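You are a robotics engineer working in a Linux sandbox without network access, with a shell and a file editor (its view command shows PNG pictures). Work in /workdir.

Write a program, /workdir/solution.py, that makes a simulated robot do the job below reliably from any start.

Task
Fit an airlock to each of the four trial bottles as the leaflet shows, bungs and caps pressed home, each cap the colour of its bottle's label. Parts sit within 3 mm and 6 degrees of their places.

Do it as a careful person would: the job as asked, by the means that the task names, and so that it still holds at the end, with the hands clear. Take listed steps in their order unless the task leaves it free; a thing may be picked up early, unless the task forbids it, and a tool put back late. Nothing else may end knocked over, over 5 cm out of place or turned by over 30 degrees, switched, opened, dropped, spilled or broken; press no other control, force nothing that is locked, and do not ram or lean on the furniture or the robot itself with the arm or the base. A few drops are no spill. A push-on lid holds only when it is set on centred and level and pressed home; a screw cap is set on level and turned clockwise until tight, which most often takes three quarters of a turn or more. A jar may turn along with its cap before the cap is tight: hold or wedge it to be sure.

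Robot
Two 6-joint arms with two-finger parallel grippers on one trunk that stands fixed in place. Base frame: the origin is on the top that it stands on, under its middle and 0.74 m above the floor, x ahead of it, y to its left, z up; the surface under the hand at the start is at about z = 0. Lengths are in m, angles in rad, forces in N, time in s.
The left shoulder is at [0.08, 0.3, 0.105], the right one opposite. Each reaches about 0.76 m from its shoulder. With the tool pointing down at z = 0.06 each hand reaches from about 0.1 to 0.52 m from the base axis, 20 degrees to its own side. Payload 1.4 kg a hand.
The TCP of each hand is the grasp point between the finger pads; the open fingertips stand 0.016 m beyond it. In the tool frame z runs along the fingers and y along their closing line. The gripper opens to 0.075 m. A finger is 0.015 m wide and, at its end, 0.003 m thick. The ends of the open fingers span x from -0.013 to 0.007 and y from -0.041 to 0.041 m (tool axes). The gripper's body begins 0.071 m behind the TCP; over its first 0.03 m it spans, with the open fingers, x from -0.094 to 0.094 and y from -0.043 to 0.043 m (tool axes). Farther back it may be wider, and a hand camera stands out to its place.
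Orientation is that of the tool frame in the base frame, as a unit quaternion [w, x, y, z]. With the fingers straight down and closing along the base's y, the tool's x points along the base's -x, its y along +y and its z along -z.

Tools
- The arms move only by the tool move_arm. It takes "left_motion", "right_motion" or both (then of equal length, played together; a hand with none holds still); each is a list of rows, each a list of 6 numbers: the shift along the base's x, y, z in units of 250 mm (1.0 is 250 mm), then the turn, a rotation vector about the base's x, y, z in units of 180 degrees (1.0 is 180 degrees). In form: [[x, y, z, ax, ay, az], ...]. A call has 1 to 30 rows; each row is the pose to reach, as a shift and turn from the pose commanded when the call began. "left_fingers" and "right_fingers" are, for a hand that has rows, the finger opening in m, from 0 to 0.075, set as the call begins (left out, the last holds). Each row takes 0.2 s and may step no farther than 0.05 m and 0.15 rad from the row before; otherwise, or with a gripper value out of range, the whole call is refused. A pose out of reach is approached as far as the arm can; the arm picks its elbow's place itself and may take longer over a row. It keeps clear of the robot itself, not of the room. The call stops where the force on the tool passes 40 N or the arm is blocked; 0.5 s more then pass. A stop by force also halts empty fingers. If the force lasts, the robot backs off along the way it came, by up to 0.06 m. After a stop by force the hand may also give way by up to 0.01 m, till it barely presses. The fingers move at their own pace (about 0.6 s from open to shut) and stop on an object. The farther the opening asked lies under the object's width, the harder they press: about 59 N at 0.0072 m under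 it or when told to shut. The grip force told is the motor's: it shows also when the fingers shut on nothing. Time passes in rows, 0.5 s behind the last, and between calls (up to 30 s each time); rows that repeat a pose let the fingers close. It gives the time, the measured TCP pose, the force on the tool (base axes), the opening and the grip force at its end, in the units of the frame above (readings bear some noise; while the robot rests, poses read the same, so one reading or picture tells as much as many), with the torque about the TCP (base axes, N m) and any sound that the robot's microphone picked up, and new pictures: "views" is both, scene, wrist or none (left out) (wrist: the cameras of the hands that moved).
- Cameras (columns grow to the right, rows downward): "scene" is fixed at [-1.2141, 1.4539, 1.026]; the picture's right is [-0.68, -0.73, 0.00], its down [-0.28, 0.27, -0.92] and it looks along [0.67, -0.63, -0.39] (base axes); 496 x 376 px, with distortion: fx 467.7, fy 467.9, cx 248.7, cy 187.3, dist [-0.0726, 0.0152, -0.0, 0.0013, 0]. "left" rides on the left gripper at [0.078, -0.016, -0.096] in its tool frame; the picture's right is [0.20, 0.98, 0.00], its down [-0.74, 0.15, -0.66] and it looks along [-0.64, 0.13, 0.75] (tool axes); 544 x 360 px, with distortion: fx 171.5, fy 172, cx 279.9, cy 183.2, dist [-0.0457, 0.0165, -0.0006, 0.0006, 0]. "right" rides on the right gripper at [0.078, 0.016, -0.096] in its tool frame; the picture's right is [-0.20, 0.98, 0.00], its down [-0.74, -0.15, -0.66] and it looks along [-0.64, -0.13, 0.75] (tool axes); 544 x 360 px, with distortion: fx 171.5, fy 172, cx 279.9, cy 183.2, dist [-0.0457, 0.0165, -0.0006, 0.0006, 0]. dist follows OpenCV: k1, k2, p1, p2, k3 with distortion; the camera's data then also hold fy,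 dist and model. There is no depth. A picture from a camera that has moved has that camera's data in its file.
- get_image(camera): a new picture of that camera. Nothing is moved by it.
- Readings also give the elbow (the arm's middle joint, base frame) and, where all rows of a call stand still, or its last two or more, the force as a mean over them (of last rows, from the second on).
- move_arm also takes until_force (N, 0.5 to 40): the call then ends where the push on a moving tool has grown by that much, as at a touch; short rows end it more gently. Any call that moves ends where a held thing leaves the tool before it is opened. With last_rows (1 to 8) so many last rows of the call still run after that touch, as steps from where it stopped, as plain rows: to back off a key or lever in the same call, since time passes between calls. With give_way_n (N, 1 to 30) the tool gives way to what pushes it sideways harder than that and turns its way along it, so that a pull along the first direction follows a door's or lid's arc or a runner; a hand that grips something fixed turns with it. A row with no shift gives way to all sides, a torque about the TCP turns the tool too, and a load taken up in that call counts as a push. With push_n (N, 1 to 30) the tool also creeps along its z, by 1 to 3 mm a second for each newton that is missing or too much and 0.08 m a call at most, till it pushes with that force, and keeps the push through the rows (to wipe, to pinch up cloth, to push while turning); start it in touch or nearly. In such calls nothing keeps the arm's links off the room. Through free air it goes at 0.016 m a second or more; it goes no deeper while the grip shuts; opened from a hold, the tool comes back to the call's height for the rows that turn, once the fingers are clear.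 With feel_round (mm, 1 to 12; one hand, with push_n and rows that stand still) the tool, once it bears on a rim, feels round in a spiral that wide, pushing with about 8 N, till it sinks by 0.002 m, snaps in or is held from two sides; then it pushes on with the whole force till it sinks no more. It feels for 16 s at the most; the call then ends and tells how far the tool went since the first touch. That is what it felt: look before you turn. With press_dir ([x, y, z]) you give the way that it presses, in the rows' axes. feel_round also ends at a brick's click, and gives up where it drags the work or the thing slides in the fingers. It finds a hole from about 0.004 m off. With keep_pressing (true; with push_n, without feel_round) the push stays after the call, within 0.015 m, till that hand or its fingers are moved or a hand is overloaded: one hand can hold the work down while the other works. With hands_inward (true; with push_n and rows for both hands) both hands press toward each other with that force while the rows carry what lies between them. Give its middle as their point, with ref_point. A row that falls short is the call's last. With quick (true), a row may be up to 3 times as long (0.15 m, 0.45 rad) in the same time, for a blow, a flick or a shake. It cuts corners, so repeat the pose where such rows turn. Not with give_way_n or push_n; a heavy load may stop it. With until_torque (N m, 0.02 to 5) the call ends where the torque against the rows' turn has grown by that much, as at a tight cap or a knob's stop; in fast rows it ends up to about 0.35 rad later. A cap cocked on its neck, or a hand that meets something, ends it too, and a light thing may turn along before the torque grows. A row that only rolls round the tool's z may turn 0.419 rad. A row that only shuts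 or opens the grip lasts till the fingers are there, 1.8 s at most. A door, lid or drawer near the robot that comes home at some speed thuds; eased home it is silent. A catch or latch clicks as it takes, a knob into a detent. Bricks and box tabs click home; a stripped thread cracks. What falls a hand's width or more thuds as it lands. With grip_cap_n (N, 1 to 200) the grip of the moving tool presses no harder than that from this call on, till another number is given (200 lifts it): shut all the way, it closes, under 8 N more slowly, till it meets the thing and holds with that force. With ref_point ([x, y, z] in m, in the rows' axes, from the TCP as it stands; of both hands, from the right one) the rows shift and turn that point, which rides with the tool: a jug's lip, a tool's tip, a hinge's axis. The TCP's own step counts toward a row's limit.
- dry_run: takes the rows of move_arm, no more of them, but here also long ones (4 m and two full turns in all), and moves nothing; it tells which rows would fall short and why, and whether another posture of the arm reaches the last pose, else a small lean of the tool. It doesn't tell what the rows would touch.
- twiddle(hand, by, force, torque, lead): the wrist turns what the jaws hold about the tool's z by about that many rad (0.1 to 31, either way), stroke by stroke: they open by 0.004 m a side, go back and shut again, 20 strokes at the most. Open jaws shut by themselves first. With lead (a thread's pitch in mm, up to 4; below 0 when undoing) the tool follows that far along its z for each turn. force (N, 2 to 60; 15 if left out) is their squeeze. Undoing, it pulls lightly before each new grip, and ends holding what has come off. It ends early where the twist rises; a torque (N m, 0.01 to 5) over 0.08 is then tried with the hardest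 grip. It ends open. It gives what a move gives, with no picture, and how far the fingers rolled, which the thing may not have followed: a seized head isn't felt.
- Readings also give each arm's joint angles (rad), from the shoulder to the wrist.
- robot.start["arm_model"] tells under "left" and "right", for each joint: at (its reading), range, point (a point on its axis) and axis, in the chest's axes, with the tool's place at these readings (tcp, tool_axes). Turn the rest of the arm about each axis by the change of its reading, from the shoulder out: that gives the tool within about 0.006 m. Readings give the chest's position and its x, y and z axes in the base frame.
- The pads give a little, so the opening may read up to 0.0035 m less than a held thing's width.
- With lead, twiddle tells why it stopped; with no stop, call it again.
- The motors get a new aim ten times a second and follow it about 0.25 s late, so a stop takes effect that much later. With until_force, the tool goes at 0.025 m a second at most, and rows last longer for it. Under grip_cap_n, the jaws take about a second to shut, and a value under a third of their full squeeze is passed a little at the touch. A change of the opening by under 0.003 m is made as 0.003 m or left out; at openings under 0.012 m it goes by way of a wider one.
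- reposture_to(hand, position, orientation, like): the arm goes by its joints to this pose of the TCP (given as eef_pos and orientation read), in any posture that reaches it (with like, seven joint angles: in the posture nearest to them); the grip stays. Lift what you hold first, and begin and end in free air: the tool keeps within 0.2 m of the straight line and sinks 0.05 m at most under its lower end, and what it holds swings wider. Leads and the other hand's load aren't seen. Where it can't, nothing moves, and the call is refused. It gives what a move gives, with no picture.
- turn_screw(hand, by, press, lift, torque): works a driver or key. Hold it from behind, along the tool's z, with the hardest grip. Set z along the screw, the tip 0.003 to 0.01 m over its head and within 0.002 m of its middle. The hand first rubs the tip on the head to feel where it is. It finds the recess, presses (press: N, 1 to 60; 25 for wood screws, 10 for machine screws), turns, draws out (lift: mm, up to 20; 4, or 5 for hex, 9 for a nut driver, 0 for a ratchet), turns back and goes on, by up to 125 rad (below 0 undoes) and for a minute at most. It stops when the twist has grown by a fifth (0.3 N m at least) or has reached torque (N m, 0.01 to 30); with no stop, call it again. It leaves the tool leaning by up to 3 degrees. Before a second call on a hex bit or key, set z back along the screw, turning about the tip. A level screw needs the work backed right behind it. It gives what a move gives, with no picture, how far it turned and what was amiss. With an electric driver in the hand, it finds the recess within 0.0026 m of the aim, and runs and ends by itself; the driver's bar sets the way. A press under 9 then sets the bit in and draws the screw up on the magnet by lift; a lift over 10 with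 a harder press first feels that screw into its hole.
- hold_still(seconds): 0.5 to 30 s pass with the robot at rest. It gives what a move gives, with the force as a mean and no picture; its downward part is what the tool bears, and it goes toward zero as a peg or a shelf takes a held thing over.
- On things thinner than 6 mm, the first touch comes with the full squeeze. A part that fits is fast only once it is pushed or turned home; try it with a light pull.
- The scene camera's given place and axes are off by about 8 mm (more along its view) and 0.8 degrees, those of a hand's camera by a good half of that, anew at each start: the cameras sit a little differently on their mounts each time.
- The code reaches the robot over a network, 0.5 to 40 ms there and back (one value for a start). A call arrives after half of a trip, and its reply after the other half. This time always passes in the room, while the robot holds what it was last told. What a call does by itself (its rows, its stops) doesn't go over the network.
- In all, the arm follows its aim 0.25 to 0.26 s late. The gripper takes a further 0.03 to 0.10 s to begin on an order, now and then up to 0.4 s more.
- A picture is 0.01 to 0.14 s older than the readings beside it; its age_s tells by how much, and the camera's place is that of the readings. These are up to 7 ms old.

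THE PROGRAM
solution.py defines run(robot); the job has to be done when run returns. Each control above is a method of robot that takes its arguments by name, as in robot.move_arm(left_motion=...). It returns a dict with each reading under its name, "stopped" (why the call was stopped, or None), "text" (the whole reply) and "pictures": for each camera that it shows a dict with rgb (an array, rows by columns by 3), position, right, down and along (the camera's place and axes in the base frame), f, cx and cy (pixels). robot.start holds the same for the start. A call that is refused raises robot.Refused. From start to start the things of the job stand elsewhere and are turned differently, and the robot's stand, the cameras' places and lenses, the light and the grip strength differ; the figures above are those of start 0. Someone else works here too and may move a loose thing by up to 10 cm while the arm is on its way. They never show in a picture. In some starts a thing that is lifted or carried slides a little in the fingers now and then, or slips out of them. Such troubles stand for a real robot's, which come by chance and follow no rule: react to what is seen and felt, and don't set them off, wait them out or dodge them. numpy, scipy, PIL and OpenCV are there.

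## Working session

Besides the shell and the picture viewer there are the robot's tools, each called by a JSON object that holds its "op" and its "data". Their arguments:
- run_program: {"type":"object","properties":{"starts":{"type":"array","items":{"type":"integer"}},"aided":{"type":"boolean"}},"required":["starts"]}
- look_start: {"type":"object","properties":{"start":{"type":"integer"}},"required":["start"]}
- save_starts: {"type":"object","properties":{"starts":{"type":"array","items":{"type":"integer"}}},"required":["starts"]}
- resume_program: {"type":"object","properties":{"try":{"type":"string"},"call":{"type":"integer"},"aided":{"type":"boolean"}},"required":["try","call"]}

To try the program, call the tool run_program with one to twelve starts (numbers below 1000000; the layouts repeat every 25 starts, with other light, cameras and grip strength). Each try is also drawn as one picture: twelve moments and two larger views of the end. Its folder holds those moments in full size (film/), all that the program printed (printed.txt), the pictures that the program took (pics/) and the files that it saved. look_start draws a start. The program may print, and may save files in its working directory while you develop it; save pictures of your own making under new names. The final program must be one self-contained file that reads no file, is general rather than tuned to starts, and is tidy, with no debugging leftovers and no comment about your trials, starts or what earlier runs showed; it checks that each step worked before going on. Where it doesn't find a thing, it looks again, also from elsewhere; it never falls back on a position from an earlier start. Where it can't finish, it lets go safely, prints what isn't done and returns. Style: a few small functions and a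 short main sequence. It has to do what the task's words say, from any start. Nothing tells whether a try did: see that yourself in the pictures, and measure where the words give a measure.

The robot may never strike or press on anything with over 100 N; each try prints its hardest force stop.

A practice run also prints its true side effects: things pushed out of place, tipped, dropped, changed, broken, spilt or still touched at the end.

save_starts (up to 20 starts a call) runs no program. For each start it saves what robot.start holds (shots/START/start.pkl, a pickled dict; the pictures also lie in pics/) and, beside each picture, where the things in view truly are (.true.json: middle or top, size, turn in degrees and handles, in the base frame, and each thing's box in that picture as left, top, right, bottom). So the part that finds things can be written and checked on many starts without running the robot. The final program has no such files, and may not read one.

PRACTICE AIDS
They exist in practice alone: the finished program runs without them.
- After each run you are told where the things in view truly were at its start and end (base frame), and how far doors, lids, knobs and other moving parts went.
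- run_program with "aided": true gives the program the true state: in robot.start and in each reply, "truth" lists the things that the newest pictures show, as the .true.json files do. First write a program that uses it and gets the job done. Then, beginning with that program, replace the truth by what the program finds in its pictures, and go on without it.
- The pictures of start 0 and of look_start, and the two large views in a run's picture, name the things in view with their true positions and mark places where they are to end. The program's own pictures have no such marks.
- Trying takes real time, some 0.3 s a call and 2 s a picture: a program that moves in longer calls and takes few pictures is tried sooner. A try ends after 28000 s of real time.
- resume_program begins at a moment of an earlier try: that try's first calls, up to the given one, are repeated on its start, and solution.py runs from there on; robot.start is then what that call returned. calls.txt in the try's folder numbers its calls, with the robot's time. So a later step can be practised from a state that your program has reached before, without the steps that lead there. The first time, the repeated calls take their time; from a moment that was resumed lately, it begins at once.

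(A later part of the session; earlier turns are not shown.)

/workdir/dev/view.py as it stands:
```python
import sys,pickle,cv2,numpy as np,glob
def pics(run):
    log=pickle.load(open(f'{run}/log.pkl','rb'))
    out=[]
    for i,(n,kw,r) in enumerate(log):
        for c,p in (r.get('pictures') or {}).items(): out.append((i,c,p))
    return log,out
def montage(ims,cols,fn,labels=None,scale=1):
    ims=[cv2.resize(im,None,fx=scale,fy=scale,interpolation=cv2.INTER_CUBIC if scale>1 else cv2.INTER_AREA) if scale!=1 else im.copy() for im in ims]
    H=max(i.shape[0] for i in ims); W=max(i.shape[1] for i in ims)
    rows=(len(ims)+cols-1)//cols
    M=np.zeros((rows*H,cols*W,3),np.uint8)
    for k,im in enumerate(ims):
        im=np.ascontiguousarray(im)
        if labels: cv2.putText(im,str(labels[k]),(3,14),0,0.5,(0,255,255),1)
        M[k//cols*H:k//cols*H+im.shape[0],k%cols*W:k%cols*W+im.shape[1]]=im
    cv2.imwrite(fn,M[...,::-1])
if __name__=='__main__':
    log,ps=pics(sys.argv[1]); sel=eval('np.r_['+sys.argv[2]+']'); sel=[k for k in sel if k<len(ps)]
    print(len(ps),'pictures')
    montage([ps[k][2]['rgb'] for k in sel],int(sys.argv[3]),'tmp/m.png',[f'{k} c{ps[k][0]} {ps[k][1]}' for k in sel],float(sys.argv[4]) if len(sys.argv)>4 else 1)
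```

{"op": "run_program", "data": {"starts": [912,913,914,915,916,917,918,919,920,921,922,923]}}

```text
start 912: the program ran to its end; ended at 1290 s after 630 calls; force stops 0; side effects: none; picture: runs/080_start912/film.png
truly, at the start (base frame, m): airlock body middle [0.137, 0.211, 0.046], turned -14.0 degrees; inner cup middle [0.166, -0.175, 0.028], turned 157.0 degrees; airlock body middle [0.47, 0.21, 0.046], turned 20.0 degrees; inner cup middle [0.194, -0.364, 0.028], turned -115.0 degrees; airlock body middle [0.436, 0.31, 0.026], turned -70.0 degrees; inner cup middle [0.443, -0.401, 0.028], turned 146.0 degrees; airlock body middle [0.157, 0.118, 0.026], turned 1.0 degrees; inner cup middle [0.219, -0.41, 0.028], turned -22.0 degrees; bored bung middle [0.171, 0.304, 0.025], turned 75.0 degrees; red airlock cap middle [0.35, -0.277, 0.017], turned -144.0 degrees; bored bung middle [0.354, 0.31, 0.025], turned -56.0 degrees; yellow airlock cap middle [0.203, -0.27, 0.017], turned 60.0 degrees; bored bung middle [0.309, 0.24, 0.025], turned -152.0 degrees; green airlock cap middle [0.358, -0.407, 0.017], turned -41.0 degrees; bored bung middle [0.287, 0.313, 0.025], turned 69.0 degrees; blue airlock cap middle [0.272, -0.343, 0.017], turned -88.0 degrees
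truly, at the end (base frame, m): airlock body middle [0.245, -0.17, 0.181], turned -55.0 degrees; inner cup middle [0.245, -0.09, 0.197], turned -113.0 degrees; airlock body middle [0.245, -0.09, 0.181], turned -32.0 degrees; inner cup middle [0.246, -0.011, 0.197], turned -106.0 degrees; airlock body middle [0.245, -0.01, 0.181], turned -24.0 degrees; airlock body middle [0.245, 0.07, 0.181], turned -2.0 degrees; inner cup middle [0.245, 0.069, 0.197], turned -126.0 degrees; bored bung middle [0.245, 0.07, 0.146], turned 66.0 degrees; red airlock cap middle [0.245, 0.07, 0.224], turned -113.0 degrees; bored bung middle [0.245, -0.09, 0.146], turned -66.0 degrees; yellow airlock cap middle [0.245, -0.01, 0.224], turned 19.0 degrees; bored bung middle [0.245, -0.01, 0.146], turned -140.0 degrees; green airlock cap middle [0.245, -0.09, 0.224], turned 31.0 degrees; bored bung middle [0.245, -0.17, 0.146], turned 26.0 degrees; blue airlock cap middle [0.245, -0.17, 0.224], turned -133.0 degrees; yeast trial stand middle [0.245, -0.05, 0.078], turned -90.0 degrees
the bung is not where it was seen

start 913: the program ran to its end; ended at 1589 s after 773 calls; force stops 0; side effects: none; picture: runs/080_start913/film.png
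truly, at the start (base frame, m): airlock body middle [0.252, 0.413, 0.026], turned 47.0 degrees; inner cup middle [0.226, -0.255, 0.028], turned 24.0 degrees; airlock body middle [0.375, 0.446, 0.017], turned 20.0 degrees; inner cup middle [0.461, -0.329, 0.028], turned -155.0 degrees; airlock body middle [0.31, 0.344, 0.026], turned -169.0 degrees; inner cup middle [0.215, -0.162, 0.028], turned 13.0 degrees; airlock body middle [0.447, 0.52, 0.017], turned -85.0 degrees; inner cup middle [0.308, -0.305, 0.028], turned -107.0 degrees; bored bung middle [0.217, 0.153, 0.025], turned 100.0 degrees; red airlock cap middle [0.188, -0.105, 0.014], turned -140.0 degrees; bored bung middle [0.513, 0.383, 0.025], turned -5.0 degrees; yellow airlock cap middle [0.471, -0.199, 0.017], turned -64.0 degrees; bored bung middle [0.297, 0.269, 0.025], turned 58.0 degrees; green airlock cap middle [0.333, -0.243, 0.017], turned -25.0 degrees; bored bung middle [0.312, 0.447, 0.015], turned -5.0 degrees; blue airlock cap middle [0.514, -0.304, 0.017], turned -2.0 degrees
truly, at the end (base frame, m): airlock body middle [0.295, 0.09, 0.181], turned 58.0 degrees; inner cup middle [0.295, -0.069, 0.197], turned 55.0 degrees; airlock body middle [0.295, 0.01, 0.181], turned -71.0 degrees; inner cup middle [0.295, 0.01, 0.197], turned -95.0 degrees; airlock body middle [0.295, 0.17, 0.181], turned 34.0 degrees; inner cup middle [0.295, 0.09, 0.197], turned 94.0 degrees; airlock body middle [0.295, -0.07, 0.181], turned 34.0 degrees; inner cup middle [0.294, 0.169, 0.197], turned 47.0 degrees; bored bung middle [0.295, 0.01, 0.146], turned -23.0 degrees; red airlock cap middle [0.295, 0.17, 0.224], turned 156.0 degrees; bored bung middle [0.295, -0.07, 0.146], turned -33.0 degrees;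 yellow airlock cap middle [0.295, 0.09, 0.224], turned -84.0 degrees; bored bung middle [0.295, 0.09, 0.146], turned 46.0 degrees; green airlock cap middle [0.295, 0.01, 0.224], turned 52.0 degrees; bored bung middle [0.295, 0.17, 0.146], turned -141.0 degrees; blue airlock cap middle [0.295, -0.07, 0.224], turned -55.0 degrees
the cup is not where it was seen

start 914: the program ran to its end; ended at 1500 s after 729 calls; force stops 0; side effects: none; picture: runs/080_start914/film.png
truly, at the start (base frame, m): airlock body middle [0.245, 0.441, 0.046], turned 173.0 degrees; inner cup middle [0.176, -0.163, 0.01], turned -87.0 degrees; airlock body middle [0.391, 0.382, 0.026], turned 98.0 degrees; inner cup middle [0.328, -0.288, 0.028], turned -39.0 degrees; airlock body middle [0.205, 0.273, 0.026], turned 25.0 degrees; inner cup middle [0.398, -0.349, 0.01], turned -1.0 degrees; airlock body middle [0.331, 0.396, 0.026], turned 148.0 degrees; inner cup middle [0.408, -0.282, 0.028], turned -127.0 degrees; bored bung middle [0.174, 0.188, 0.015], turned 72.0 degrees; red airlock cap middle [0.464, -0.234, 0.017], turned 69.0 degrees; bored bung middle [0.207, 0.347, 0.025], turned 45.0 degrees; yellow airlock cap middle [0.389, -0.211, 0.017], turned 149.0 degrees; bored bung middle [0.327, 0.308, 0.025], turned 127.0 degrees; green airlock cap middle [0.314, -0.227, 0.017], turned -121.0 degrees; bored bung middle [0.474, 0.419, 0.025], turned -177.0 degrees; blue airlock cap middle [0.472, -0.32, 0.017], turned 25.0 degrees
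truly, at the end (base frame, m): airlock body middle [0.295, -0.07, 0.181], turned 137.0 degrees; inner cup middle [0.295, 0.089, 0.197], turned 159.0 degrees; airlock body middle [0.295, 0.17, 0.181], turned 10.0 degrees; airlock body middle [0.295, 0.09, 0.181], turned 108.0 degrees; inner cup middle [0.295, 0.17, 0.197], turned 107.0 degrees; airlock body middle [0.295, 0.01, 0.181], turned 55.0 degrees; bored bung middle [0.295, 0.17, 0.146], turned -110.0 degrees; red airlock cap middle [0.295, 0.17, 0.224], turned 61.0 degrees; bored bung middle [0.295, -0.07, 0.146], turned -124.0 degrees; yellow airlock cap middle [0.295, 0.09, 0.224], turned -161.0 degrees; bored bung middle [0.295, 0.09, 0.146], turned 54.0 degrees; green airlock cap middle [0.295, 0.01, 0.224], turned -85.0 degrees; bored bung middle [0.295, 0.01, 0.146], turned 159.0 degrees; blue airlock cap middle [0.295, -0.07, 0.224], turned 43.0 degrees; yeast trial stand middle [0.295, 0.05, 0.078], turned -90.0 degrees

start 915: the program ran to its end; ended at 1276 s after 632 calls; force stops 0; side effects: none; picture: runs/080_start915/film.png
truly, at the start (base frame, m): airlock body middle [0.307, 0.223, 0.026], turned -59.0 degrees; inner cup middle [0.172, -0.119, 0.01], turned 91.0 degrees; airlock body middle [0.474, 0.39, 0.046], turned 84.0 degrees; inner cup middle [0.307, -0.315, 0.028], turned 118.0 degrees; airlock body middle [0.465, 0.225, 0.056], turned -90.0 degrees; inner cup middle [0.234, -0.307, 0.028], turned -174.0 degrees; airlock body middle [0.576, 0.332, 0.017], turned -39.0 degrees; inner cup middle [0.243, -0.24, 0.028], turned -99.0 degrees; bored bung middle [0.22, 0.402, 0.015], turned 144.0 degrees; red airlock cap middle [0.369, -0.268, 0.017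], turned 130.0 degrees; bored bung middle [0.201, 0.148, 0.025], turned 109.0 degrees; yellow airlock cap middle [0.244, -0.364, 0.017], turned -8.0 degrees; bored bung middle [0.313, 0.345, 0.025], turned 178.0 degrees; green airlock cap middle [0.207, -0.172, 0.017], turned -70.0 degrees; bored bung middle [0.415, 0.334, 0.025], turned -159.0 degrees; blue airlock cap middle [0.391, -0.362, 0.017], turned 42.0 degrees
truly, at the end (base frame, m): airlock body middle [0.295, 0.04, 0.181], turned 0.0 degrees; inner cup middle [0.295, 0.12, 0.197], turned -36.0 degrees; airlock body middle [0.295, -0.12, 0.181], turned 50.0 degrees; airlock body middle [0.295, -0.04, 0.181], turned -75.0 degrees; airlock body middle [0.295, 0.12, 0.181], turned -140.0 degrees; bored bung middle [0.295, 0.12, 0.146], turned -67.0 degrees; red airlock cap middle [0.295, 0.12, 0.224], turned 120.0 degrees; bored bung middle [0.295, -0.12, 0.146], turned 98.0 degrees; yellow airlock cap middle [0.295, 0.04, 0.224], turned 22.0 degrees; bored bung middle [0.295, -0.04, 0.146], turned 79.0 degrees; green airlock cap middle [0.295, -0.04, 0.224], turned 3.0 degrees; bored bung middle [0.295, 0.04, 0.146], turned 39.0 degrees; blue airlock cap middle [0.295, -0.12, 0.224], turned 67.0 degrees

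start 916: the program ran to its end; ended at 1302 s after 624 calls; force stops 0; side effects: none; picture: runs/080_start916/film.png
truly, at the start (base frame, m): airlock body middle [0.429, 0.392, 0.026], turned 121.0 degrees; inner cup middle [0.258, -0.213, 0.028], turned 54.0 degrees; airlock body middle [0.301, 0.278, 0.026], turned 22.0 degrees; inner cup middle [0.408, -0.171, 0.028], turned 31.0 degrees; airlock body middle [0.498, 0.325, 0.026], turned 3.0 degrees; inner cup middle [0.264, -0.313, 0.028], turned -107.0 degrees; airlock body middle [0.354, 0.443, 0.046], turned 121.0 degrees; inner cup middle [0.251, -0.167, 0.028], turned 117.0 degrees; bored bung middle [0.206, -0.07, 0.025], turned -57.0 degrees; red airlock cap middle [0.478, -0.211, 0.017], turned 49.0 degrees; yellow airlock cap middle [0.472, -0.339, 0.014], turned 111.0 degrees; bored bung middle [0.199, 0.417, 0.025], turned -74.0 degrees; green airlock cap middle [0.364, -0.338, 0.014], turned -66.0 degrees; bored bung middle [0.342, 0.337, 0.025], turned 120.0 degrees; blue airlock cap middle [0.395, -0.245, 0.017], turned -90.0 degrees; black work board middle [0.355, 0.05, 0.018], turned -90.0 degrees
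truly, at the end (base frame, m): airlock body middle [0.295, 0.01, 0.181], turned 47.0 degrees; inner cup middle [0.295, 0.089, 0.197], turned 14.0 degrees; airlock body middle [0.295, 0.09, 0.181], turned 109.0 degrees; airlock body middle [0.295, 0.17, 0.181], turned 65.0 degrees; airlock body middle [0.295, -0.07, 0.181], turned 98.0 degrees; inner cup middle [0.295, 0.17, 0.197], turned 47.0 degrees; bored bung middle [0.295, 0.17, 0.146], turned -129.0 degrees; red airlock cap middle [0.295, 0.17, 0.224], turned 25.0 degrees; bored bung middle [0.295, 0.09, 0.146], turned -88.0 degrees; yellow airlock cap middle [0.295, 0.09, 0.224], turned -98.0 degrees; bored bung middle [0.295, -0.07, 0.146], turned 102.0 degrees; green airlock cap middle [0.295, 0.01, 0.224], turned 107.0 degrees; bored bung middle [0.295, 0.01, 0.146], turned 11.0 degrees; blue airlock cap middle [0.295, -0.07, 0.224], turned -37.0 degrees; yeast trial stand middle [0.295, 0.05, 0.078], turned -90.0 degrees; black work board middle [0.355, 0.05, 0.018], turned -90.0 degrees

start 917: the program ran to its end; ended at 1484 s after 735 calls; force stops 0; side effects: none; picture: runs/080_start917/film.png
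truly, at the start (base frame, m): airlock body middle [0.273, 0.321, 0.026], turned 47.0 degrees; inner cup middle [0.26, -0.152, 0.028], turned -121.0 degrees; airlock body middle [0.219, 0.41, 0.026], turned 32.0 degrees; inner cup middle [0.44, -0.355, 0.019], turned -48.0 degrees; airlock body middle [0.446, 0.436, 0.046], turned 117.0 degrees; inner cup middle [0.247, -0.234, 0.028], turned 108.0 degrees; airlock body middle [0.579, 0.319, 0.017], turned -63.0 degrees; inner cup middle [0.233, -0.314, 0.028], turned -15.0 degrees; bored bung middle [0.336, 0.378, 0.025], turned 171.0 degrees; red airlock cap middle [0.205, -0.065, 0.017], turned 67.0 degrees; bored bung middle [0.173, 0.241, 0.015], turned -77.0 degrees; yellow airlock cap middle [0.376, -0.179, 0.017], turned 95.0 degrees; bored bung middle [0.513, 0.365, 0.025], turned -98.0 degrees; green airlock cap middle [0.51, -0.296, 0.017], turned 15.0 degrees; bored bung middle [0.167, 0.326, 0.015], turned 128.0 degrees; blue airlock cap middle [0.331, -0.3, 0.017], turned -173.0 degrees
truly, at the end (base frame, m): airlock body middle [0.295, 0.09, 0.181], turned 93.0 degrees; inner cup middle [0.295, 0.17, 0.197], turned -121.0 degrees; airlock body middle [0.295, 0.01, 0.181], turned 79.0 degrees; inner cup middle [0.296, 0.089, 0.197], turned 91.0 degrees; airlock body middle [0.295, -0.07, 0.181], turned 53.0 degrees; inner cup middle [0.295, -0.071, 0.197], turned 129.0 degrees; airlock body middle [0.295, 0.17, 0.181], turned -86.0 degrees; inner cup middle [0.295, 0.01, 0.197], turned 145.0 degrees; bored bung middle [0.295, -0.07, 0.146], turned 71.0 degrees; red airlock cap middle [0.295, 0.17, 0.224], turned 17.0 degrees; bored bung middle [0.295, 0.09, 0.146], turned 154.0 degrees; yellow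 airlock cap middle [0.295, 0.09, 0.224], turned 45.0 degrees; bored bung middle [0.295, 0.01, 0.146], turned 126.0 degrees; green airlock cap middle [0.295, 0.01, 0.224], turned 141.0 degrees; bored bung middle [0.295, 0.17, 0.146], turned -98.0 degrees; blue airlock cap middle [0.295, -0.07, 0.224], turned -169.0 degrees
the left arm was held up: the arm would meet the robot's body
the cap is not where it was seen

start 918: the program ran to its end; ended at 1271 s after 621 calls; force stops 0; side effects: none; picture: runs/080_start918/film.png
truly, at the start (base frame, m): airlock body middle [0.494, 0.301, 0.026], turned 23.0 degrees; inner cup middle [0.328, -0.452, 0.01], turned 3.0 degrees; airlock body middle [0.53, 0.183, 0.017], turned 112.0 degrees; inner cup middle [0.255, -0.408, 0.028], turned 117.0 degrees; airlock body middle [0.247, 0.228, 0.026], turned 74.0 degrees; inner cup middle [0.313, -0.366, 0.028], turned -41.0 degrees; airlock body middle [0.465, 0.245, 0.056], turned -90.0 degrees; inner cup middle [0.199, -0.212, 0.028], turned -13.0 degrees; bored bung middle [0.301, 0.297, 0.025], turned -167.0 degrees; red airlock cap middle [0.465, -0.275, 0.017], turned -90.0 degrees; bored bung middle [0.421, 0.326, 0.025], turned -12.0 degrees; yellow airlock cap middle [0.487, -0.417, 0.017], turned 35.0 degrees; bored bung middle [0.315, 0.175, 0.025], turned -90.0 degrees; green airlock cap middle [0.318, -0.285, 0.017], turned 10.0 degrees; bored bung middle [0.364, 0.213, 0.025], turned 175.0 degrees; blue airlock cap middle [0.393, -0.402, 0.017], turned -74.0 degrees
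truly, at the end (base frame, m): airlock body middle [0.295, -0.01, 0.181], turned 68.0 degrees; inner cup middle [0.296, 0.07, 0.197], turned 134.0 degrees; airlock body middle [0.295, 0.07, 0.181], turned 24.0 degrees; inner cup middle [0.295, -0.17, 0.197], turned -112.0 degrees; airlock body middle [0.295, -0.09, 0.181], turned 68.0 degrees; inner cup middle [0.295, -0.09, 0.197], turned 68.0 degrees; airlock body middle [0.295, -0.17, 0.181], turned 174.0 degrees; inner cup middle [0.295, -0.011, 0.197], turned -43.0 degrees; bored bung middle [0.295, -0.09, 0.146], turned 98.0 degrees; red airlock cap middle [0.295, 0.07, 0.224], turned -43.0 degrees; bored bung middle [0.295, -0.17, 0.146], turned -36.0 degrees; yellow airlock cap middle [0.295, -0.01, 0.224], turned 105.0 degrees; bored bung middle [0.295, -0.01, 0.146], turned -95.0 degrees; green airlock cap middle [0.295, -0.09, 0.224], turned -17.0 degrees; bored bung middle [0.295, 0.07, 0.146], turned 12.0 degrees; blue airlock cap middle [0.295, -0.17, 0.224], turned -73.0 degrees
the bung is not where it was seen

start 919: the program ran to its end; ended at 1285 s after 618 calls; force stops 0; side effects: none; picture: runs/080_start919/film.png
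truly, at the start (base frame, m): airlock body middle [0.211, 0.105, 0.026], turned 144.0 degrees; inner cup middle [0.217, -0.247, 0.028], turned 53.0 degrees; airlock body middle [0.24, 0.31, 0.026], turned 175.0 degrees; inner cup middle [0.347, -0.273, 0.028], turned 122.0 degrees; airlock body middle [0.242, 0.166, 0.026], turned -136.0 degrees; inner cup middle [0.229, -0.41, 0.028], turned 128.0 degrees; airlock body middle [0.487, 0.329, 0.026], turned -22.0 degrees; inner cup middle [0.423, -0.413, 0.028], turned 132.0 degrees; bored bung middle [0.319, 0.203, 0.025], turned -30.0 degrees; red airlock cap middle [0.323, -0.399, 0.017], turned -28.0 degrees; bored bung middle [0.294, 0.297, 0.025], turned 52.0 degrees; yellow airlock cap middle [0.291, -0.299, 0.017], turned 82.0 degrees; bored bung middle [0.509, 0.234, 0.025], turned 1.0 degrees; green airlock cap middle [0.228, -0.327, 0.017], turned -152.0 degrees; bored bung middle [0.166, 0.242, 0.015], turned 98.0 degrees; blue airlock cap middle [0.458, -0.28, 0.017], turned -165.0 degrees
truly, at the end (base frame, m): airlock body middle [0.295, -0.01, 0.181], turned 80.0 degrees; inner cup middle [0.295, 0.069, 0.197], turned 15.0 degrees; airlock body middle [0.295, -0.17, 0.181], turned 16.0 degrees; inner cup middle [0.295, -0.01, 0.197], turned 54.0 degrees; airlock body middle [0.295, 0.07, 0.181], turned 125.0 degrees; inner cup middle [0.295, -0.17, 0.197], turned 168.0 degrees; airlock body middle [0.295, -0.09, 0.181], turned 85.0 degrees; inner cup middle [0.296, -0.091, 0.197], turned -70.0 degrees; bored bung middle [0.295, -0.17, 0.146], turned 19.0 degrees; red airlock cap middle [0.295, 0.07, 0.224], turned 18.0 degrees; bored bung middle [0.295, -0.09, 0.146], turned -14.0 degrees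; yellow airlock cap middle [0.295, -0.01, 0.224], turned 82.0 degrees; bored bung middle [0.295, -0.01, 0.146], turned -89.0 degrees; green airlock cap middle [0.295, -0.09, 0.224], turned -164.0 degrees; bored bung middle [0.295, 0.07, 0.146], turned -15.0 degrees; blue airlock cap middle [0.295, -0.17, 0.224], turned -146.0 degrees

start 920: the program ran to its end; ended at 1660 s after 802 calls; force stops 0; side effects: none; picture: runs/080_start920/film.png
truly, at the start (base frame, m): airlock body middle [0.339, 0.388, 0.026], turned -8.0 degrees; inner cup middle [0.239, -0.237, 0.028], turned -39.0 degrees; airlock body middle [0.553, 0.373, 0.017], turned -58.0 degrees; inner cup middle [0.207, -0.096, 0.028], turned -153.0 degrees; airlock body middle [0.562, 0.335, 0.017], turned -54.0 degrees; inner cup middle [0.397, -0.194, 0.028], turned -6.0 degrees; airlock body middle [0.514, 0.456, 0.026], turned -60.0 degrees; inner cup middle [0.551, -0.264, 0.01], turned 93.0 degrees; bored bung middle [0.28, 0.335, 0.025], turned -168.0 degrees; red airlock cap middle [0.407, -0.292, 0.013], turned 137.0 degrees; bored bung middle [0.218, 0.434, 0.025], turned 42.0 degrees; yellow airlock cap middle [0.257, -0.29, 0.014], turned -1.0 degrees; bored bung middle [0.322, 0.464, 0.025], turned -168.0 degrees; green airlock cap middle [0.513, -0.172, 0.017], turned -150.0 degrees; bored bung middle [0.172, 0.361, 0.015], turned -96.0 degrees; blue airlock cap middle [0.188, -0.022, 0.014], turned -11.0 degrees
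truly, at the end (base frame, m): airlock body middle [0.295, 0.06, 0.181], turned 63.0 degrees; inner cup middle [0.296, 0.14, 0.197], turned 48.0 degrees; airlock body middle [0.295, 0.14, 0.181], turned -114.0 degrees; inner cup middle [0.295, -0.02, 0.197], turned -154.0 degrees; airlock body middle [0.295, 0.22, 0.181], turned -174.0 degrees; inner cup middle [0.295, 0.059, 0.197], turned 86.0 degrees; airlock body middle [0.295, -0.02, 0.181], turned 80.0 degrees; inner cup middle [0.295, 0.221, 0.197], turned 147.0 degrees; bored bung middle [0.295, 0.14, 0.146], turned -78.0 degrees; red airlock cap middle [0.295, 0.22, 0.224], turned 27.0 degrees; bored bung middle [0.295, 0.06, 0.146], turned -127.0 degrees; yellow airlock cap middle [0.295, 0.14, 0.224], turned 143.0 degrees; bored bung middle [0.295, -0.02, 0.146], turned -148.0 degrees; green airlock cap middle [0.295, 0.06, 0.224], turned -166.0 degrees; bored bung middle [0.295, 0.22, 0.146], turned 30.0 degrees; blue airlock cap middle [0.295, -0.02, 0.224], turned -85.0 degrees

start 921: the program ran to its end; ended at 1303 s after 604 calls; force stops 0; side effects: none; picture: runs/080_start921/film.png
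truly, at the start (base frame, m): airlock body middle [0.312, 0.342, 0.046], turned -14.0 degrees; inner cup middle [0.168, -0.251, 0.028], turned -29.0 degrees; airlock body middle [0.504, 0.261, 0.017], turned -49.0 degrees; inner cup middle [0.496, -0.435, 0.01], turned 80.0 degrees; airlock body middle [0.204, 0.218, 0.026], turned 134.0 degrees; inner cup middle [0.352, -0.455, 0.01], turned 177.0 degrees; airlock body middle [0.41, 0.343, 0.046], turned -53.0 degrees; inner cup middle [0.395, -0.27, 0.028], turned 168.0 degrees; bored bung middle [0.116, 0.034, 0.016], turned -85.0 degrees; red airlock cap middle [0.256, -0.405, 0.017], turned 135.0 degrees; bored bung middle [0.216, 0.292, 0.025], turned 67.0 degrees; yellow airlock cap middle [0.415, -0.378, 0.017], turned 149.0 degrees; bored bung middle [0.281, 0.198, 0.025], turned -143.0 degrees; green airlock cap middle [0.448, -0.311, 0.017], turned -110.0 degrees; bored bung middle [0.285, 0.281, 0.025], turned -173.0 degrees; blue airlock cap middle [0.214, -0.307, 0.017], turned 67.0 degrees
truly, at the end (base frame, m): airlock body middle [0.245, -0.17, 0.181], turned -5.0 degrees; inner cup middle [0.245, -0.089, 0.197], turned 17.0 degrees; airlock body middle [0.245, 0.07, 0.181], turned -175.0 degrees; inner cup middle [0.245, 0.07, 0.197], turned -176.0 degrees; airlock body middle [0.245, -0.01, 0.181], turned 47.0 degrees; inner cup middle [0.245, -0.01, 0.197], turned -127.0 degrees; airlock body middle [0.245, -0.09, 0.181], turned -77.0 degrees; bored bung middle [0.245, 0.07, 0.146], turned 111.0 degrees; red airlock cap middle [0.245, 0.07, 0.224], turned 176.0 degrees; bored bung middle [0.245, -0.17, 0.146], turned 83.0 degrees; yellow airlock cap middle [0.245, -0.01, 0.224], turned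 -155.0 degrees; bored bung middle [0.245, -0.01, 0.146], turned -87.0 degrees; green airlock cap middle [0.245, -0.09, 0.224], turned -135.0 degrees; bored bung middle [0.245, -0.09, 0.146], turned 42.0 degrees; blue airlock cap middle [0.245, -0.17, 0.224], turned 41.0 degrees; yeast trial stand middle [0.245, -0.05, 0.078], turned -90.0 degrees

start 922: the program ran to its end; ended at 1577 s after 767 calls; force stops 0; side effects: none; picture: runs/080_start922/film.png
truly, at the start (base frame, m): airlock body middle [0.395, 0.275, 0.056], turned -90.0 degrees; inner cup middle [0.229, -0.253, 0.028], turned -26.0 degrees; airlock body middle [0.132, 0.238, 0.017], turned -3.0 degrees; inner cup middle [0.176, -0.062, 0.01], turned 93.0 degrees; airlock body middle [0.522, 0.376, 0.046], turned 69.0 degrees; inner cup middle [0.422, -0.328, 0.028], turned -57.0 degrees; airlock body middle [0.301, 0.406, 0.026], turned -50.0 degrees; inner cup middle [0.322, -0.194, 0.028], turned -19.0 degrees; bored bung middle [0.232, 0.286, 0.025], turned 85.0 degrees; red airlock cap middle [0.434, -0.17, 0.017], turned -53.0 degrees; bored bung middle [0.3, 0.276, 0.025], turned -168.0 degrees; yellow airlock cap middle [0.26, -0.309, 0.017], turned -48.0 degrees; bored bung middle [0.408, 0.406, 0.025], turned 89.0 degrees; green airlock cap middle [0.419, -0.241, 0.017], turned 134.0 degrees; blue airlock cap middle [0.504, -0.329, 0.014], turned -162.0 degrees; black work board middle [0.355, 0.05, 0.018], turned -90.0 degrees
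truly, at the end (base frame, m): airlock body middle [0.295, 0.01, 0.181], turned -87.0 degrees; inner cup middle [0.295, 0.089, 0.197], turned -56.0 degrees; airlock body middle [0.295, 0.17, 0.181], turned -111.0 degrees; inner cup middle [0.294, 0.17, 0.197], turned 5.0 degrees; airlock body middle [0.296, -0.07, 0.181], turned 72.0 degrees; inner cup middle [0.294, -0.072, 0.197], turned -23.0 degrees; airlock body middle [0.295, 0.09, 0.181], turned 106.0 degrees; inner cup middle [0.295, 0.009, 0.197], turned -96.0 degrees; bored bung middle [0.295, 0.09, 0.146], turned -53.0 degrees; red airlock cap middle [0.295, 0.17, 0.224], turned -81.0 degrees; bored bung middle [0.295, 0.17, 0.146], turned -154.0 degrees; yellow airlock cap middle [0.295, 0.09, 0.224], turned -27.0 degrees; bored bung middle [0.295, 0.01, 0.146], turned 72.0 degrees; green airlock cap middle [0.295, 0.01, 0.224], turned -166.0 degrees; bored bung middle [0.295, -0.07, 0.146], turned -27.0 degrees; blue airlock cap middle [0.296, -0.07, 0.224], turned -27.0 degrees
the bung is not where it was seen
the left arm was held up: the fingers came down on something

start 923: the program ran to its end; ended at 1426 s after 685 calls; force stops 0; side effects: none; picture: runs/080_start923/film.png
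truly, at the start (base frame, m): airlock body middle [0.247, 0.178, 0.026], turned -15.0 degrees; inner cup middle [0.441, -0.392, 0.028], turned 160.0 degrees; airlock body middle [0.268, 0.343, 0.046], turned -111.0 degrees; inner cup middle [0.24, -0.267, 0.028], turned 1.0 degrees; airlock body middle [0.254, 0.273, 0.026], turned -91.0 degrees; inner cup middle [0.325, -0.383, 0.028], turned -115.0 degrees; airlock body middle [0.433, 0.304, 0.026], turned 60.0 degrees; inner cup middle [0.281, -0.31, 0.028], turned 14.0 degrees; bored bung middle [0.331, 0.313, 0.025], turned 43.0 degrees; red airlock cap middle [0.459, -0.311, 0.017], turned -174.0 degrees; bored bung middle [0.544, 0.276, 0.016], turned -79.0 degrees; yellow airlock cap middle [0.237, -0.398, 0.017], turned 91.0 degrees; bored bung middle [0.205, 0.142, 0.025], turned -178.0 degrees; green airlock cap middle [0.386, -0.41, 0.017], turned -24.0 degrees; bored bung middle [0.494, 0.325, 0.025], turned -141.0 degrees; blue airlock cap middle [0.377, -0.317, 0.017], turned -135.0 degrees
truly, at the end (base frame, m): airlock body middle [0.295, -0.01, 0.181], turned 58.0 degrees; inner cup middle [0.295, -0.092, 0.197], turned -119.0 degrees; airlock body middle [0.295, -0.17, 0.181], turned -108.0 degrees; inner cup middle [0.296, -0.011, 0.197], turned -59.0 degrees; airlock body middle [0.295, 0.07, 0.181], turned -27.0 degrees; inner cup middle [0.295, -0.17, 0.197], turned -34.0 degrees; airlock body middle [0.295, -0.09, 0.181], turned 74.0 degrees; inner cup middle [0.295, 0.07, 0.197], turned 7.0 degrees; bored bung middle [0.295, -0.01, 0.146], turned -33.0 degrees; red airlock cap middle [0.295, 0.07, 0.224], turned 171.0 degrees; bored bung middle [0.295, 0.07, 0.146], turned -48.0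 degrees; yellow airlock cap middle [0.295, -0.01, 0.224], turned 129.0 degrees; bored bung middle [0.295, -0.17, 0.146], turned -104.0 degrees; green airlock cap middle [0.295, -0.09, 0.224], turned 40.0 degrees; bored bung middle [0.295, -0.09, 0.146], turned 84.0 degrees; blue airlock cap middle [0.295, -0.17, 0.224], turned -169.0 degrees
the cup is not where it was seen
```

```bash
cd /workdir; md5sum solution.py final_v14.py
cat dev/probe2.py; ls runs/080_start922; ls runs/080_start922/pics/*.png | xargs -n1 basename | sed 's/.png//g; s/_left/L/g; s/_right/R/g' | sort -n | tr '\n' ' '; for s in 912 914 915 916 921 922; do tail -1 runs/080_start$s/calls.txt; done
```

```text
1091aef58eda4d164b2b6cdfe57ae950  solution.py
1091aef58eda4d164b2b6cdfe57ae950  final_v14.py
def run(robot):
    seen = {}
    def note(reply):
        for t in reply.get("truth") or []:
            if t["centre"][2] > 0.14:
                seen[t["name"].split()[-1], round(t["centre"][1] / 0.02)] = t
    note(robot.start)
    for _ in range(3):
        rows = lambda s: [[0, 0, 0, 0, 0, s * 0.04 * i] for i in range(1, 5)]
        note(robot.move_arm(right_motion=rows(1), left_motion=rows(-1), views="both"))
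    print(len(seen), "parts; tilts", sorted({t["tilt"] for t in seen.values()}))
    print(*[f'{k[0]} {[round(1000 * c) for c in t["centre"]]};' for k, t in sorted(seen.items()) if k[0] == "cup"])
calls.txt
film
film.png
pics
printed.txt
solution.py
000L 000R 000_scene 003L 006L 008L 012L 016L 019L 023L 026L 029L 032L 034L 037R 040R 042R 046R 050R 053R 057R 060R 063R 066R 068R 072L 085R 086L 103L 114R 115L 131L 135L 137L 139L 143L 154R 155L 172L 183R 184L 203L 213R 214L 229R 235L 245R 246L 258L 263L 274R 275L 286L 293R 296R 308L 311L 316R 326L 327R 338L 339R 359L 365R 375L 376R 392R 403R 405R 407R 410R 423L 424R 443L 447L 461R 462L 478L 482R 484R 489R 499L 500R 531L 536R 539R 551L 552R 557L 558R 573R 582L 583R 602L 606R 616L 617R 638R 649L 650R 668R 686L 709R 710L 730L 734L 739R 741R 748R 764L 774R 775L 793L 797L 806R 807L 630 1289.6 s move_arm
729 1500.1 s move_arm
632 1276.3 s move_arm
624 1301.7 s move_arm
604 1302.7 s move_arm
767 1577.0 s move_arm
```

View /workdir/runs/080_start922/film.png

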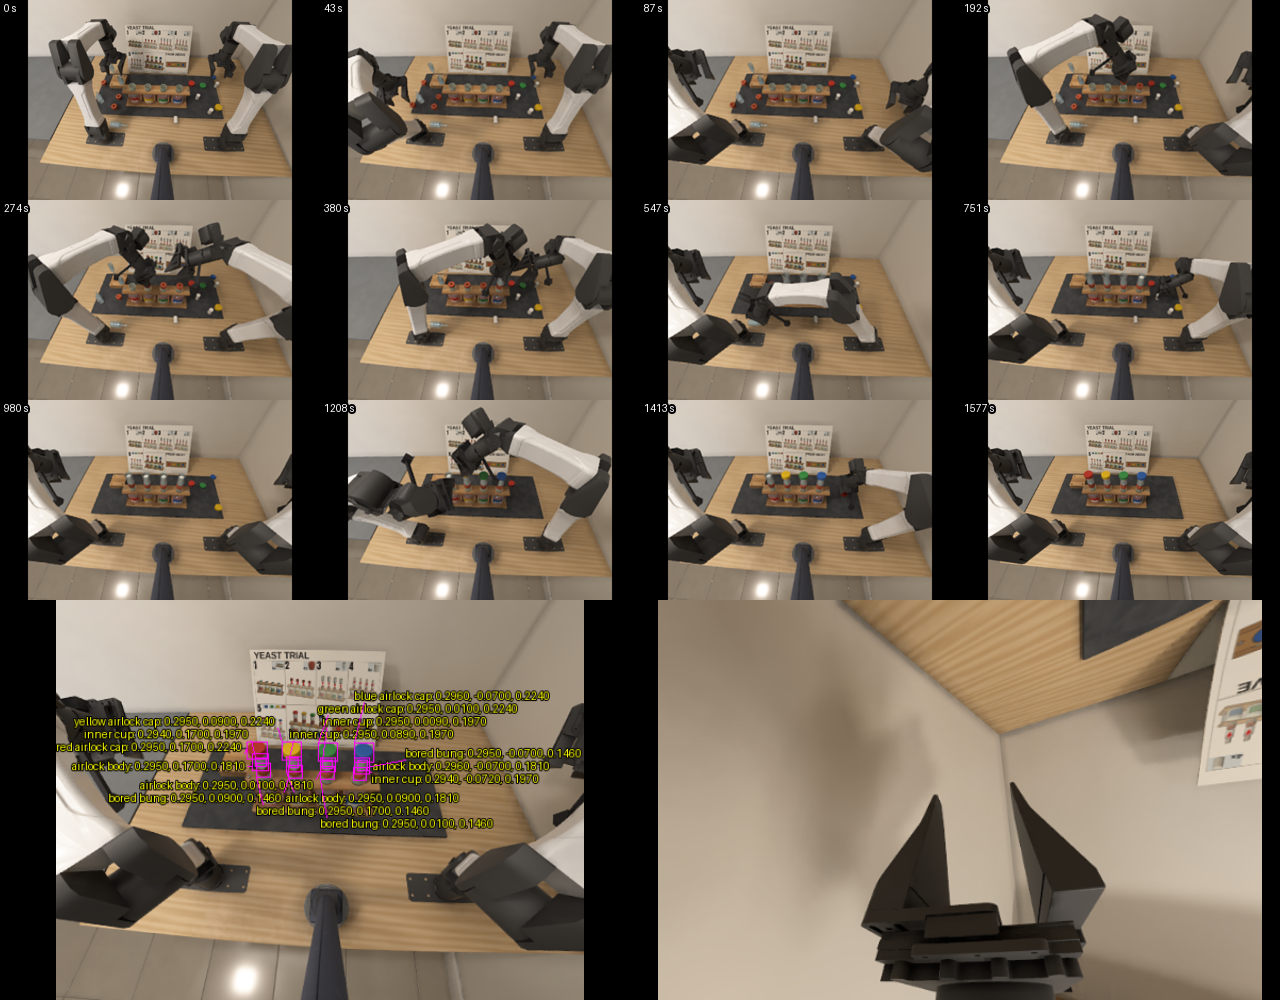

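```bash
cd /workdir; cp dev/probe2.py solution.py; grep get_image runs/080_start922/calls.txt | awk '{printf "%s ",$1}'
```

```text
3 5 7 10 13 16 19 21 24 26 28 31 33 35 38 41 44 47 49 52 54 56 59 69 70 85 94 95 109 112 114 116 120 129 130 145 155 156 173 182 183 197 202 212 213 224 228 238 239 250 256 259 270 273 278 287 288 298 299 318 324 333 334 349 360 362 364 367 379 380 398 402 415 416 432 435 437 442 452 453 483 487 490 502 503 508 509 523 532 533 551 555 565 566 586 597 598 615 632 655 656 675 679 684 686 693 708 718 719 736 740 749 750 
```

{"op": "resume_program", "data": {"try": "080_start912", "call": 630, "aided": true}}

```text
start 912: the program ran to its end; ended at 1293 s after 3 calls; force stops 0; side effects: none; picture: runs/081_start912/film.png
truly, at the start (base frame, m): airlock body middle [0.137, 0.211, 0.046], turned -14.0 degrees; inner cup middle [0.166, -0.175, 0.028], turned 157.0 degrees; airlock body middle [0.47, 0.21, 0.046], turned 20.0 degrees; inner cup middle [0.194, -0.364, 0.028], turned -115.0 degrees; airlock body middle [0.436, 0.31, 0.026], turned -70.0 degrees; inner cup middle [0.443, -0.401, 0.028], turned 146.0 degrees; airlock body middle [0.157, 0.118, 0.026], turned 1.0 degrees; inner cup middle [0.219, -0.41, 0.028], turned -22.0 degrees; bored bung middle [0.171, 0.304, 0.025], turned 75.0 degrees; red airlock cap middle [0.35, -0.277, 0.017], turned -144.0 degrees; bored bung middle [0.354, 0.31, 0.025], turned -56.0 degrees; yellow airlock cap middle [0.203, -0.27, 0.017], turned 60.0 degrees; bored bung middle [0.309, 0.24, 0.025], turned -152.0 degrees; green airlock cap middle [0.358, -0.407, 0.017], turned -41.0 degrees; bored bung middle [0.287, 0.313, 0.025], turned 69.0 degrees; blue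 airlock cap middle [0.272, -0.343, 0.017], turned -88.0 degrees
truly, at the end (base frame, m): airlock body middle [0.245, -0.17, 0.181], turned -55.0 degrees; airlock body middle [0.245, -0.09, 0.181], turned -32.0 degrees; airlock body middle [0.245, -0.01, 0.181], turned -24.0 degrees; inner cup middle [0.244, -0.17, 0.197], turned -114.0 degrees; airlock body middle [0.245, 0.07, 0.181], turned -2.0 degrees; bored bung middle [0.245, 0.07, 0.146], turned 66.0 degrees; red airlock cap middle [0.245, 0.07, 0.224], turned -113.0 degrees; bored bung middle [0.245, -0.09, 0.146], turned -66.0 degrees; yellow airlock cap middle [0.245, -0.01, 0.224], turned 19.0 degrees; bored bung middle [0.245, -0.01, 0.146], turned -140.0 degrees; green airlock cap middle [0.245, -0.09, 0.224], turned 31.0 degrees; bored bung middle [0.245, -0.17, 0.146], turned 26.0 degrees; blue airlock cap middle [0.245, -0.17, 0.224], turned -133.0 degrees; yeast trial stand middle [0.245, -0.05, 0.078], turned -90.0 degrees
16 parts; tilts [0]
cup [244, -170, 197]; cup [245, -90, 197]; cup [246, -11, 197]; cup [245, 69, 197];
```

{"op": "resume_program", "data": {"try": "080_start914", "call": 729, "aided": true}}

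```text
start 914: the program ran to its end; ended at 1503 s after 3 calls; force stops 0; side effects: none; picture: runs/082_start914/film.png
truly, at the start (base frame, m): airlock body middle [0.245, 0.441, 0.046], turned 173.0 degrees; inner cup middle [0.176, -0.163, 0.01], turned -87.0 degrees; airlock body middle [0.391, 0.382, 0.026], turned 98.0 degrees; inner cup middle [0.328, -0.288, 0.028], turned -39.0 degrees; airlock body middle [0.205, 0.273, 0.026], turned 25.0 degrees; inner cup middle [0.398, -0.349, 0.01], turned -1.0 degrees; airlock body middle [0.331, 0.396, 0.026], turned 148.0 degrees; inner cup middle [0.408, -0.282, 0.028], turned -127.0 degrees; bored bung middle [0.174, 0.188, 0.015], turned 72.0 degrees; red airlock cap middle [0.464, -0.234, 0.017], turned 69.0 degrees; bored bung middle [0.207, 0.347, 0.025], turned 45.0 degrees; yellow airlock cap middle [0.389, -0.211, 0.017], turned 149.0 degrees; bored bung middle [0.327, 0.308, 0.025], turned 127.0 degrees; green airlock cap middle [0.314, -0.227, 0.017], turned -121.0 degrees; bored bung middle [0.474, 0.419, 0.025], turned -177.0 degrees; blue airlock cap middle [0.472, -0.32, 0.017], turned 25.0 degrees
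truly, at the end (base frame, m): airlock body middle [0.295, -0.07, 0.181], turned 137.0 degrees; inner cup middle [0.295, 0.089, 0.197], turned 159.0 degrees; airlock body middle [0.295, 0.17, 0.181], turned 10.0 degrees; inner cup middle [0.296, -0.07, 0.197], turned 83.0 degrees; airlock body middle [0.295, 0.09, 0.181], turned 108.0 degrees; inner cup middle [0.295, 0.17, 0.197], turned 107.0 degrees; airlock body middle [0.295, 0.01, 0.181], turned 55.0 degrees; bored bung middle [0.295, 0.17, 0.146], turned -110.0 degrees; red airlock cap middle [0.295, 0.17, 0.224], turned 61.0 degrees; bored bung middle [0.295, -0.07, 0.146], turned -124.0 degrees; yellow airlock cap middle [0.295, 0.09, 0.224], turned -161.0 degrees; bored bung middle [0.295, 0.09, 0.146], turned 54.0 degrees; green airlock cap middle [0.295, 0.01, 0.224], turned -85.0 degrees; bored bung middle [0.295, 0.01, 0.146], turned 159.0 degrees; blue airlock cap middle [0.295, -0.07, 0.224], turned 43.0 degrees; yeast trial stand middle [0.295, 0.05, 0.078], turned -90.0 degrees
16 parts; tilts [0]
cup [296, -70, 197]; cup [294, 10, 197]; cup [295, 89, 197]; cup [295, 170, 197];
```

{"op": "resume_program", "data": {"try": "080_start915", "call": 632, "aided": true}}

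```text
start 915: the program ran to its end; ended at 1279 s after 3 calls; force stops 0; side effects: none; picture: runs/083_start915/film.png
truly, at the start (base frame, m): airlock body middle [0.307, 0.223, 0.026], turned -59.0 degrees; inner cup middle [0.172, -0.119, 0.01], turned 91.0 degrees; airlock body middle [0.474, 0.39, 0.046], turned 84.0 degrees; inner cup middle [0.307, -0.315, 0.028], turned 118.0 degrees; airlock body middle [0.465, 0.225, 0.056], turned -90.0 degrees; inner cup middle [0.234, -0.307, 0.028], turned -174.0 degrees; airlock body middle [0.576, 0.332, 0.017], turned -39.0 degrees; inner cup middle [0.243, -0.24, 0.028], turned -99.0 degrees; bored bung middle [0.22, 0.402, 0.015], turned 144.0 degrees; red airlock cap middle [0.369, -0.268, 0.017], turned 130.0 degrees; bored bung middle [0.201, 0.148, 0.025], turned 109.0 degrees; yellow airlock cap middle [0.244, -0.364, 0.017], turned -8.0 degrees; bored bung middle [0.313, 0.345, 0.025], turned 178.0 degrees; green airlock cap middle [0.207, -0.172, 0.017], turned -70.0 degrees; bored bung middle [0.415, 0.334, 0.025], turned -159.0 degrees; blue airlock cap middle [0.391, -0.362, 0.017], turned 42.0 degrees
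truly, at the end (base frame, m): airlock body middle [0.295, 0.04, 0.181], turned 0.0 degrees; inner cup middle [0.295, 0.12, 0.197], turned -36.0 degrees; airlock body middle [0.295, -0.12, 0.181], turned 50.0 degrees; inner cup middle [0.296, -0.12, 0.197], turned 148.0 degrees; airlock body middle [0.295, -0.04, 0.181], turned -75.0 degrees; airlock body middle [0.295, 0.12, 0.181], turned -140.0 degrees; bored bung middle [0.295, 0.12, 0.146], turned -67.0 degrees; red airlock cap middle [0.295, 0.12, 0.224], turned 120.0 degrees; bored bung middle [0.295, -0.12, 0.146], turned 98.0 degrees; yellow airlock cap middle [0.295, 0.04, 0.224], turned 22.0 degrees; bored bung middle [0.295, -0.04, 0.146], turned 79.0 degrees; green airlock cap middle [0.295, -0.04, 0.224], turned 3.0 degrees; bored bung middle [0.295, 0.04, 0.146], turned 39.0 degrees; blue airlock cap middle [0.295, -0.12, 0.224], turned 67.0 degrees
16 parts; tilts [0]
cup [296, -120, 197]; cup [296, -41, 197]; cup [295, 39, 197]; cup [295, 120, 197];
```

{"op": "resume_program", "data": {"try": "080_start916", "call": 624, "aided": true}}

```text
start 916: the program ran to its end; ended at 1305 s after 3 calls; force stops 0; side effects: none; picture: runs/084_start916/film.png
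truly, at the start (base frame, m): airlock body middle [0.429, 0.392, 0.026], turned 121.0 degrees; inner cup middle [0.258, -0.213, 0.028], turned 54.0 degrees; airlock body middle [0.301, 0.278, 0.026], turned 22.0 degrees; inner cup middle [0.408, -0.171, 0.028], turned 31.0 degrees; airlock body middle [0.498, 0.325, 0.026], turned 3.0 degrees; inner cup middle [0.264, -0.313, 0.028], turned -107.0 degrees; airlock body middle [0.354, 0.443, 0.046], turned 121.0 degrees; inner cup middle [0.251, -0.167, 0.028], turned 117.0 degrees; bored bung middle [0.206, -0.07, 0.025], turned -57.0 degrees; red airlock cap middle [0.478, -0.211, 0.017], turned 49.0 degrees; yellow airlock cap middle [0.472, -0.339, 0.014], turned 111.0 degrees; bored bung middle [0.199, 0.417, 0.025], turned -74.0 degrees; green airlock cap middle [0.364, -0.338, 0.014], turned -66.0 degrees; bored bung middle [0.342, 0.337, 0.025], turned 120.0 degrees; blue airlock cap middle [0.395, -0.245, 0.017], turned -90.0 degrees; black work board middle [0.355, 0.05, 0.018], turned -90.0 degrees
truly, at the end (base frame, m): airlock body middle [0.295, 0.01, 0.181], turned 47.0 degrees; inner cup middle [0.295, 0.089, 0.197], turned 14.0 degrees; airlock body middle [0.295, 0.09, 0.181], turned 109.0 degrees; airlock body middle [0.295, 0.17, 0.181], turned 65.0 degrees; airlock body middle [0.295, -0.07, 0.181], turned 98.0 degrees; inner cup middle [0.295, 0.17, 0.197], turned 47.0 degrees; bored bung middle [0.295, 0.17, 0.146], turned -129.0 degrees; red airlock cap middle [0.295, 0.17, 0.224], turned 25.0 degrees; bored bung middle [0.295, 0.09, 0.146], turned -88.0 degrees; yellow airlock cap middle [0.295, 0.09, 0.224], turned -98.0 degrees; bored bung middle [0.295, -0.07, 0.146], turned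 102.0 degrees; green airlock cap middle [0.295, 0.01, 0.224], turned 107.0 degrees; bored bung middle [0.295, 0.01, 0.146], turned 11.0 degrees; blue airlock cap middle [0.295, -0.07, 0.224], turned -37.0 degrees; yeast trial stand middle [0.295, 0.05, 0.078], turned -90.0 degrees; black work board middle [0.355, 0.05, 0.018], turned -90.0 degrees
16 parts; tilts [0]
cup [295, -71, 197]; cup [295, 10, 197]; cup [295, 89, 197]; cup [295, 170, 197];
```

{"op": "resume_program", "data": {"try": "080_start921", "call": 604, "aided": true}}

```text
start 921: the program ran to its end; ended at 1306 s after 3 calls; force stops 0; side effects: none; picture: runs/085_start921/film.png
truly, at the start (base frame, m): airlock body middle [0.312, 0.342, 0.046], turned -14.0 degrees; inner cup middle [0.168, -0.251, 0.028], turned -29.0 degrees; airlock body middle [0.504, 0.261, 0.017], turned -49.0 degrees; inner cup middle [0.496, -0.435, 0.01], turned 80.0 degrees; airlock body middle [0.204, 0.218, 0.026], turned 134.0 degrees; inner cup middle [0.352, -0.455, 0.01], turned 177.0 degrees; airlock body middle [0.41, 0.343, 0.046], turned -53.0 degrees; inner cup middle [0.395, -0.27, 0.028], turned 168.0 degrees; bored bung middle [0.116, 0.034, 0.016], turned -85.0 degrees; red airlock cap middle [0.256, -0.405, 0.017], turned 135.0 degrees; bored bung middle [0.216, 0.292, 0.025], turned 67.0 degrees; yellow airlock cap middle [0.415, -0.378, 0.017], turned 149.0 degrees; bored bung middle [0.281, 0.198, 0.025], turned -143.0 degrees; green airlock cap middle [0.448, -0.311, 0.017], turned -110.0 degrees; bored bung middle [0.285, 0.281, 0.025], turned -173.0 degrees; blue airlock cap middle [0.214, -0.307, 0.017], turned 67.0 degrees
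truly, at the end (base frame, m): airlock body middle [0.245, -0.17, 0.181], turned -5.0 degrees; airlock body middle [0.245, 0.07, 0.181], turned -175.0 degrees; inner cup middle [0.244, -0.17, 0.197], turned -113.0 degrees; bored bung middle [0.245, 0.07, 0.146], turned 111.0 degrees; red airlock cap middle [0.245, 0.07, 0.224], turned 176.0 degrees; bored bung middle [0.245, -0.17, 0.146], turned 83.0 degrees; green airlock cap middle [0.245, -0.09, 0.224], turned -135.0 degrees; blue airlock cap middle [0.245, -0.17, 0.224], turned 41.0 degrees; yeast trial stand middle [0.245, -0.05, 0.078], turned -90.0 degrees
16 parts; tilts [0]
cup [244, -170, 197]; cup [245, -89, 197]; cup [245, -10, 197]; cup [245, 70, 197];
```

```bash
cd /workdir; cp final_v14.py solution.py; md5sum solution.py
```

```text
1091aef58eda4d164b2b6cdfe57ae950  solution.py
```

```bash
cd /workdir; md5sum solution.py final_v14.py; export PYTHONPATH=dev:$PYTHONPATH; python3 - <<'P'
from view import *
n=['392_right','423_left','616_left','617_right','229_right','235_left','258_left','263_left','286_left']
montage([cv2.imread(f'runs/080_start922/pics/{k}.png')[...,::-1] for k in n],3,'tmp/m.png',n)
P
sed -n '565,587p' runs/080_start922/calls.txt | awk '{printf "%s:%s ",$1,$2}'
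```

```text
1091aef58eda4d164b2b6cdfe57ae950  solution.py
1091aef58eda4d164b2b6cdfe57ae950  final_v14.py
565:1139.7 566:1139.9 567:1144.0 568:1145.5 569:1147.0 570:1148.5 571:1150.0 572:1151.5 573:1153.0 574:1155.4 575:1156.3 576:1158.2 577:1159.7 578:1162.0 579:1163.2 580:1164.3 581:1165.4 582:1169.6 583:1170.5 584:1172.6 585:1176.2 586:1176.2 587:1178.2 
```

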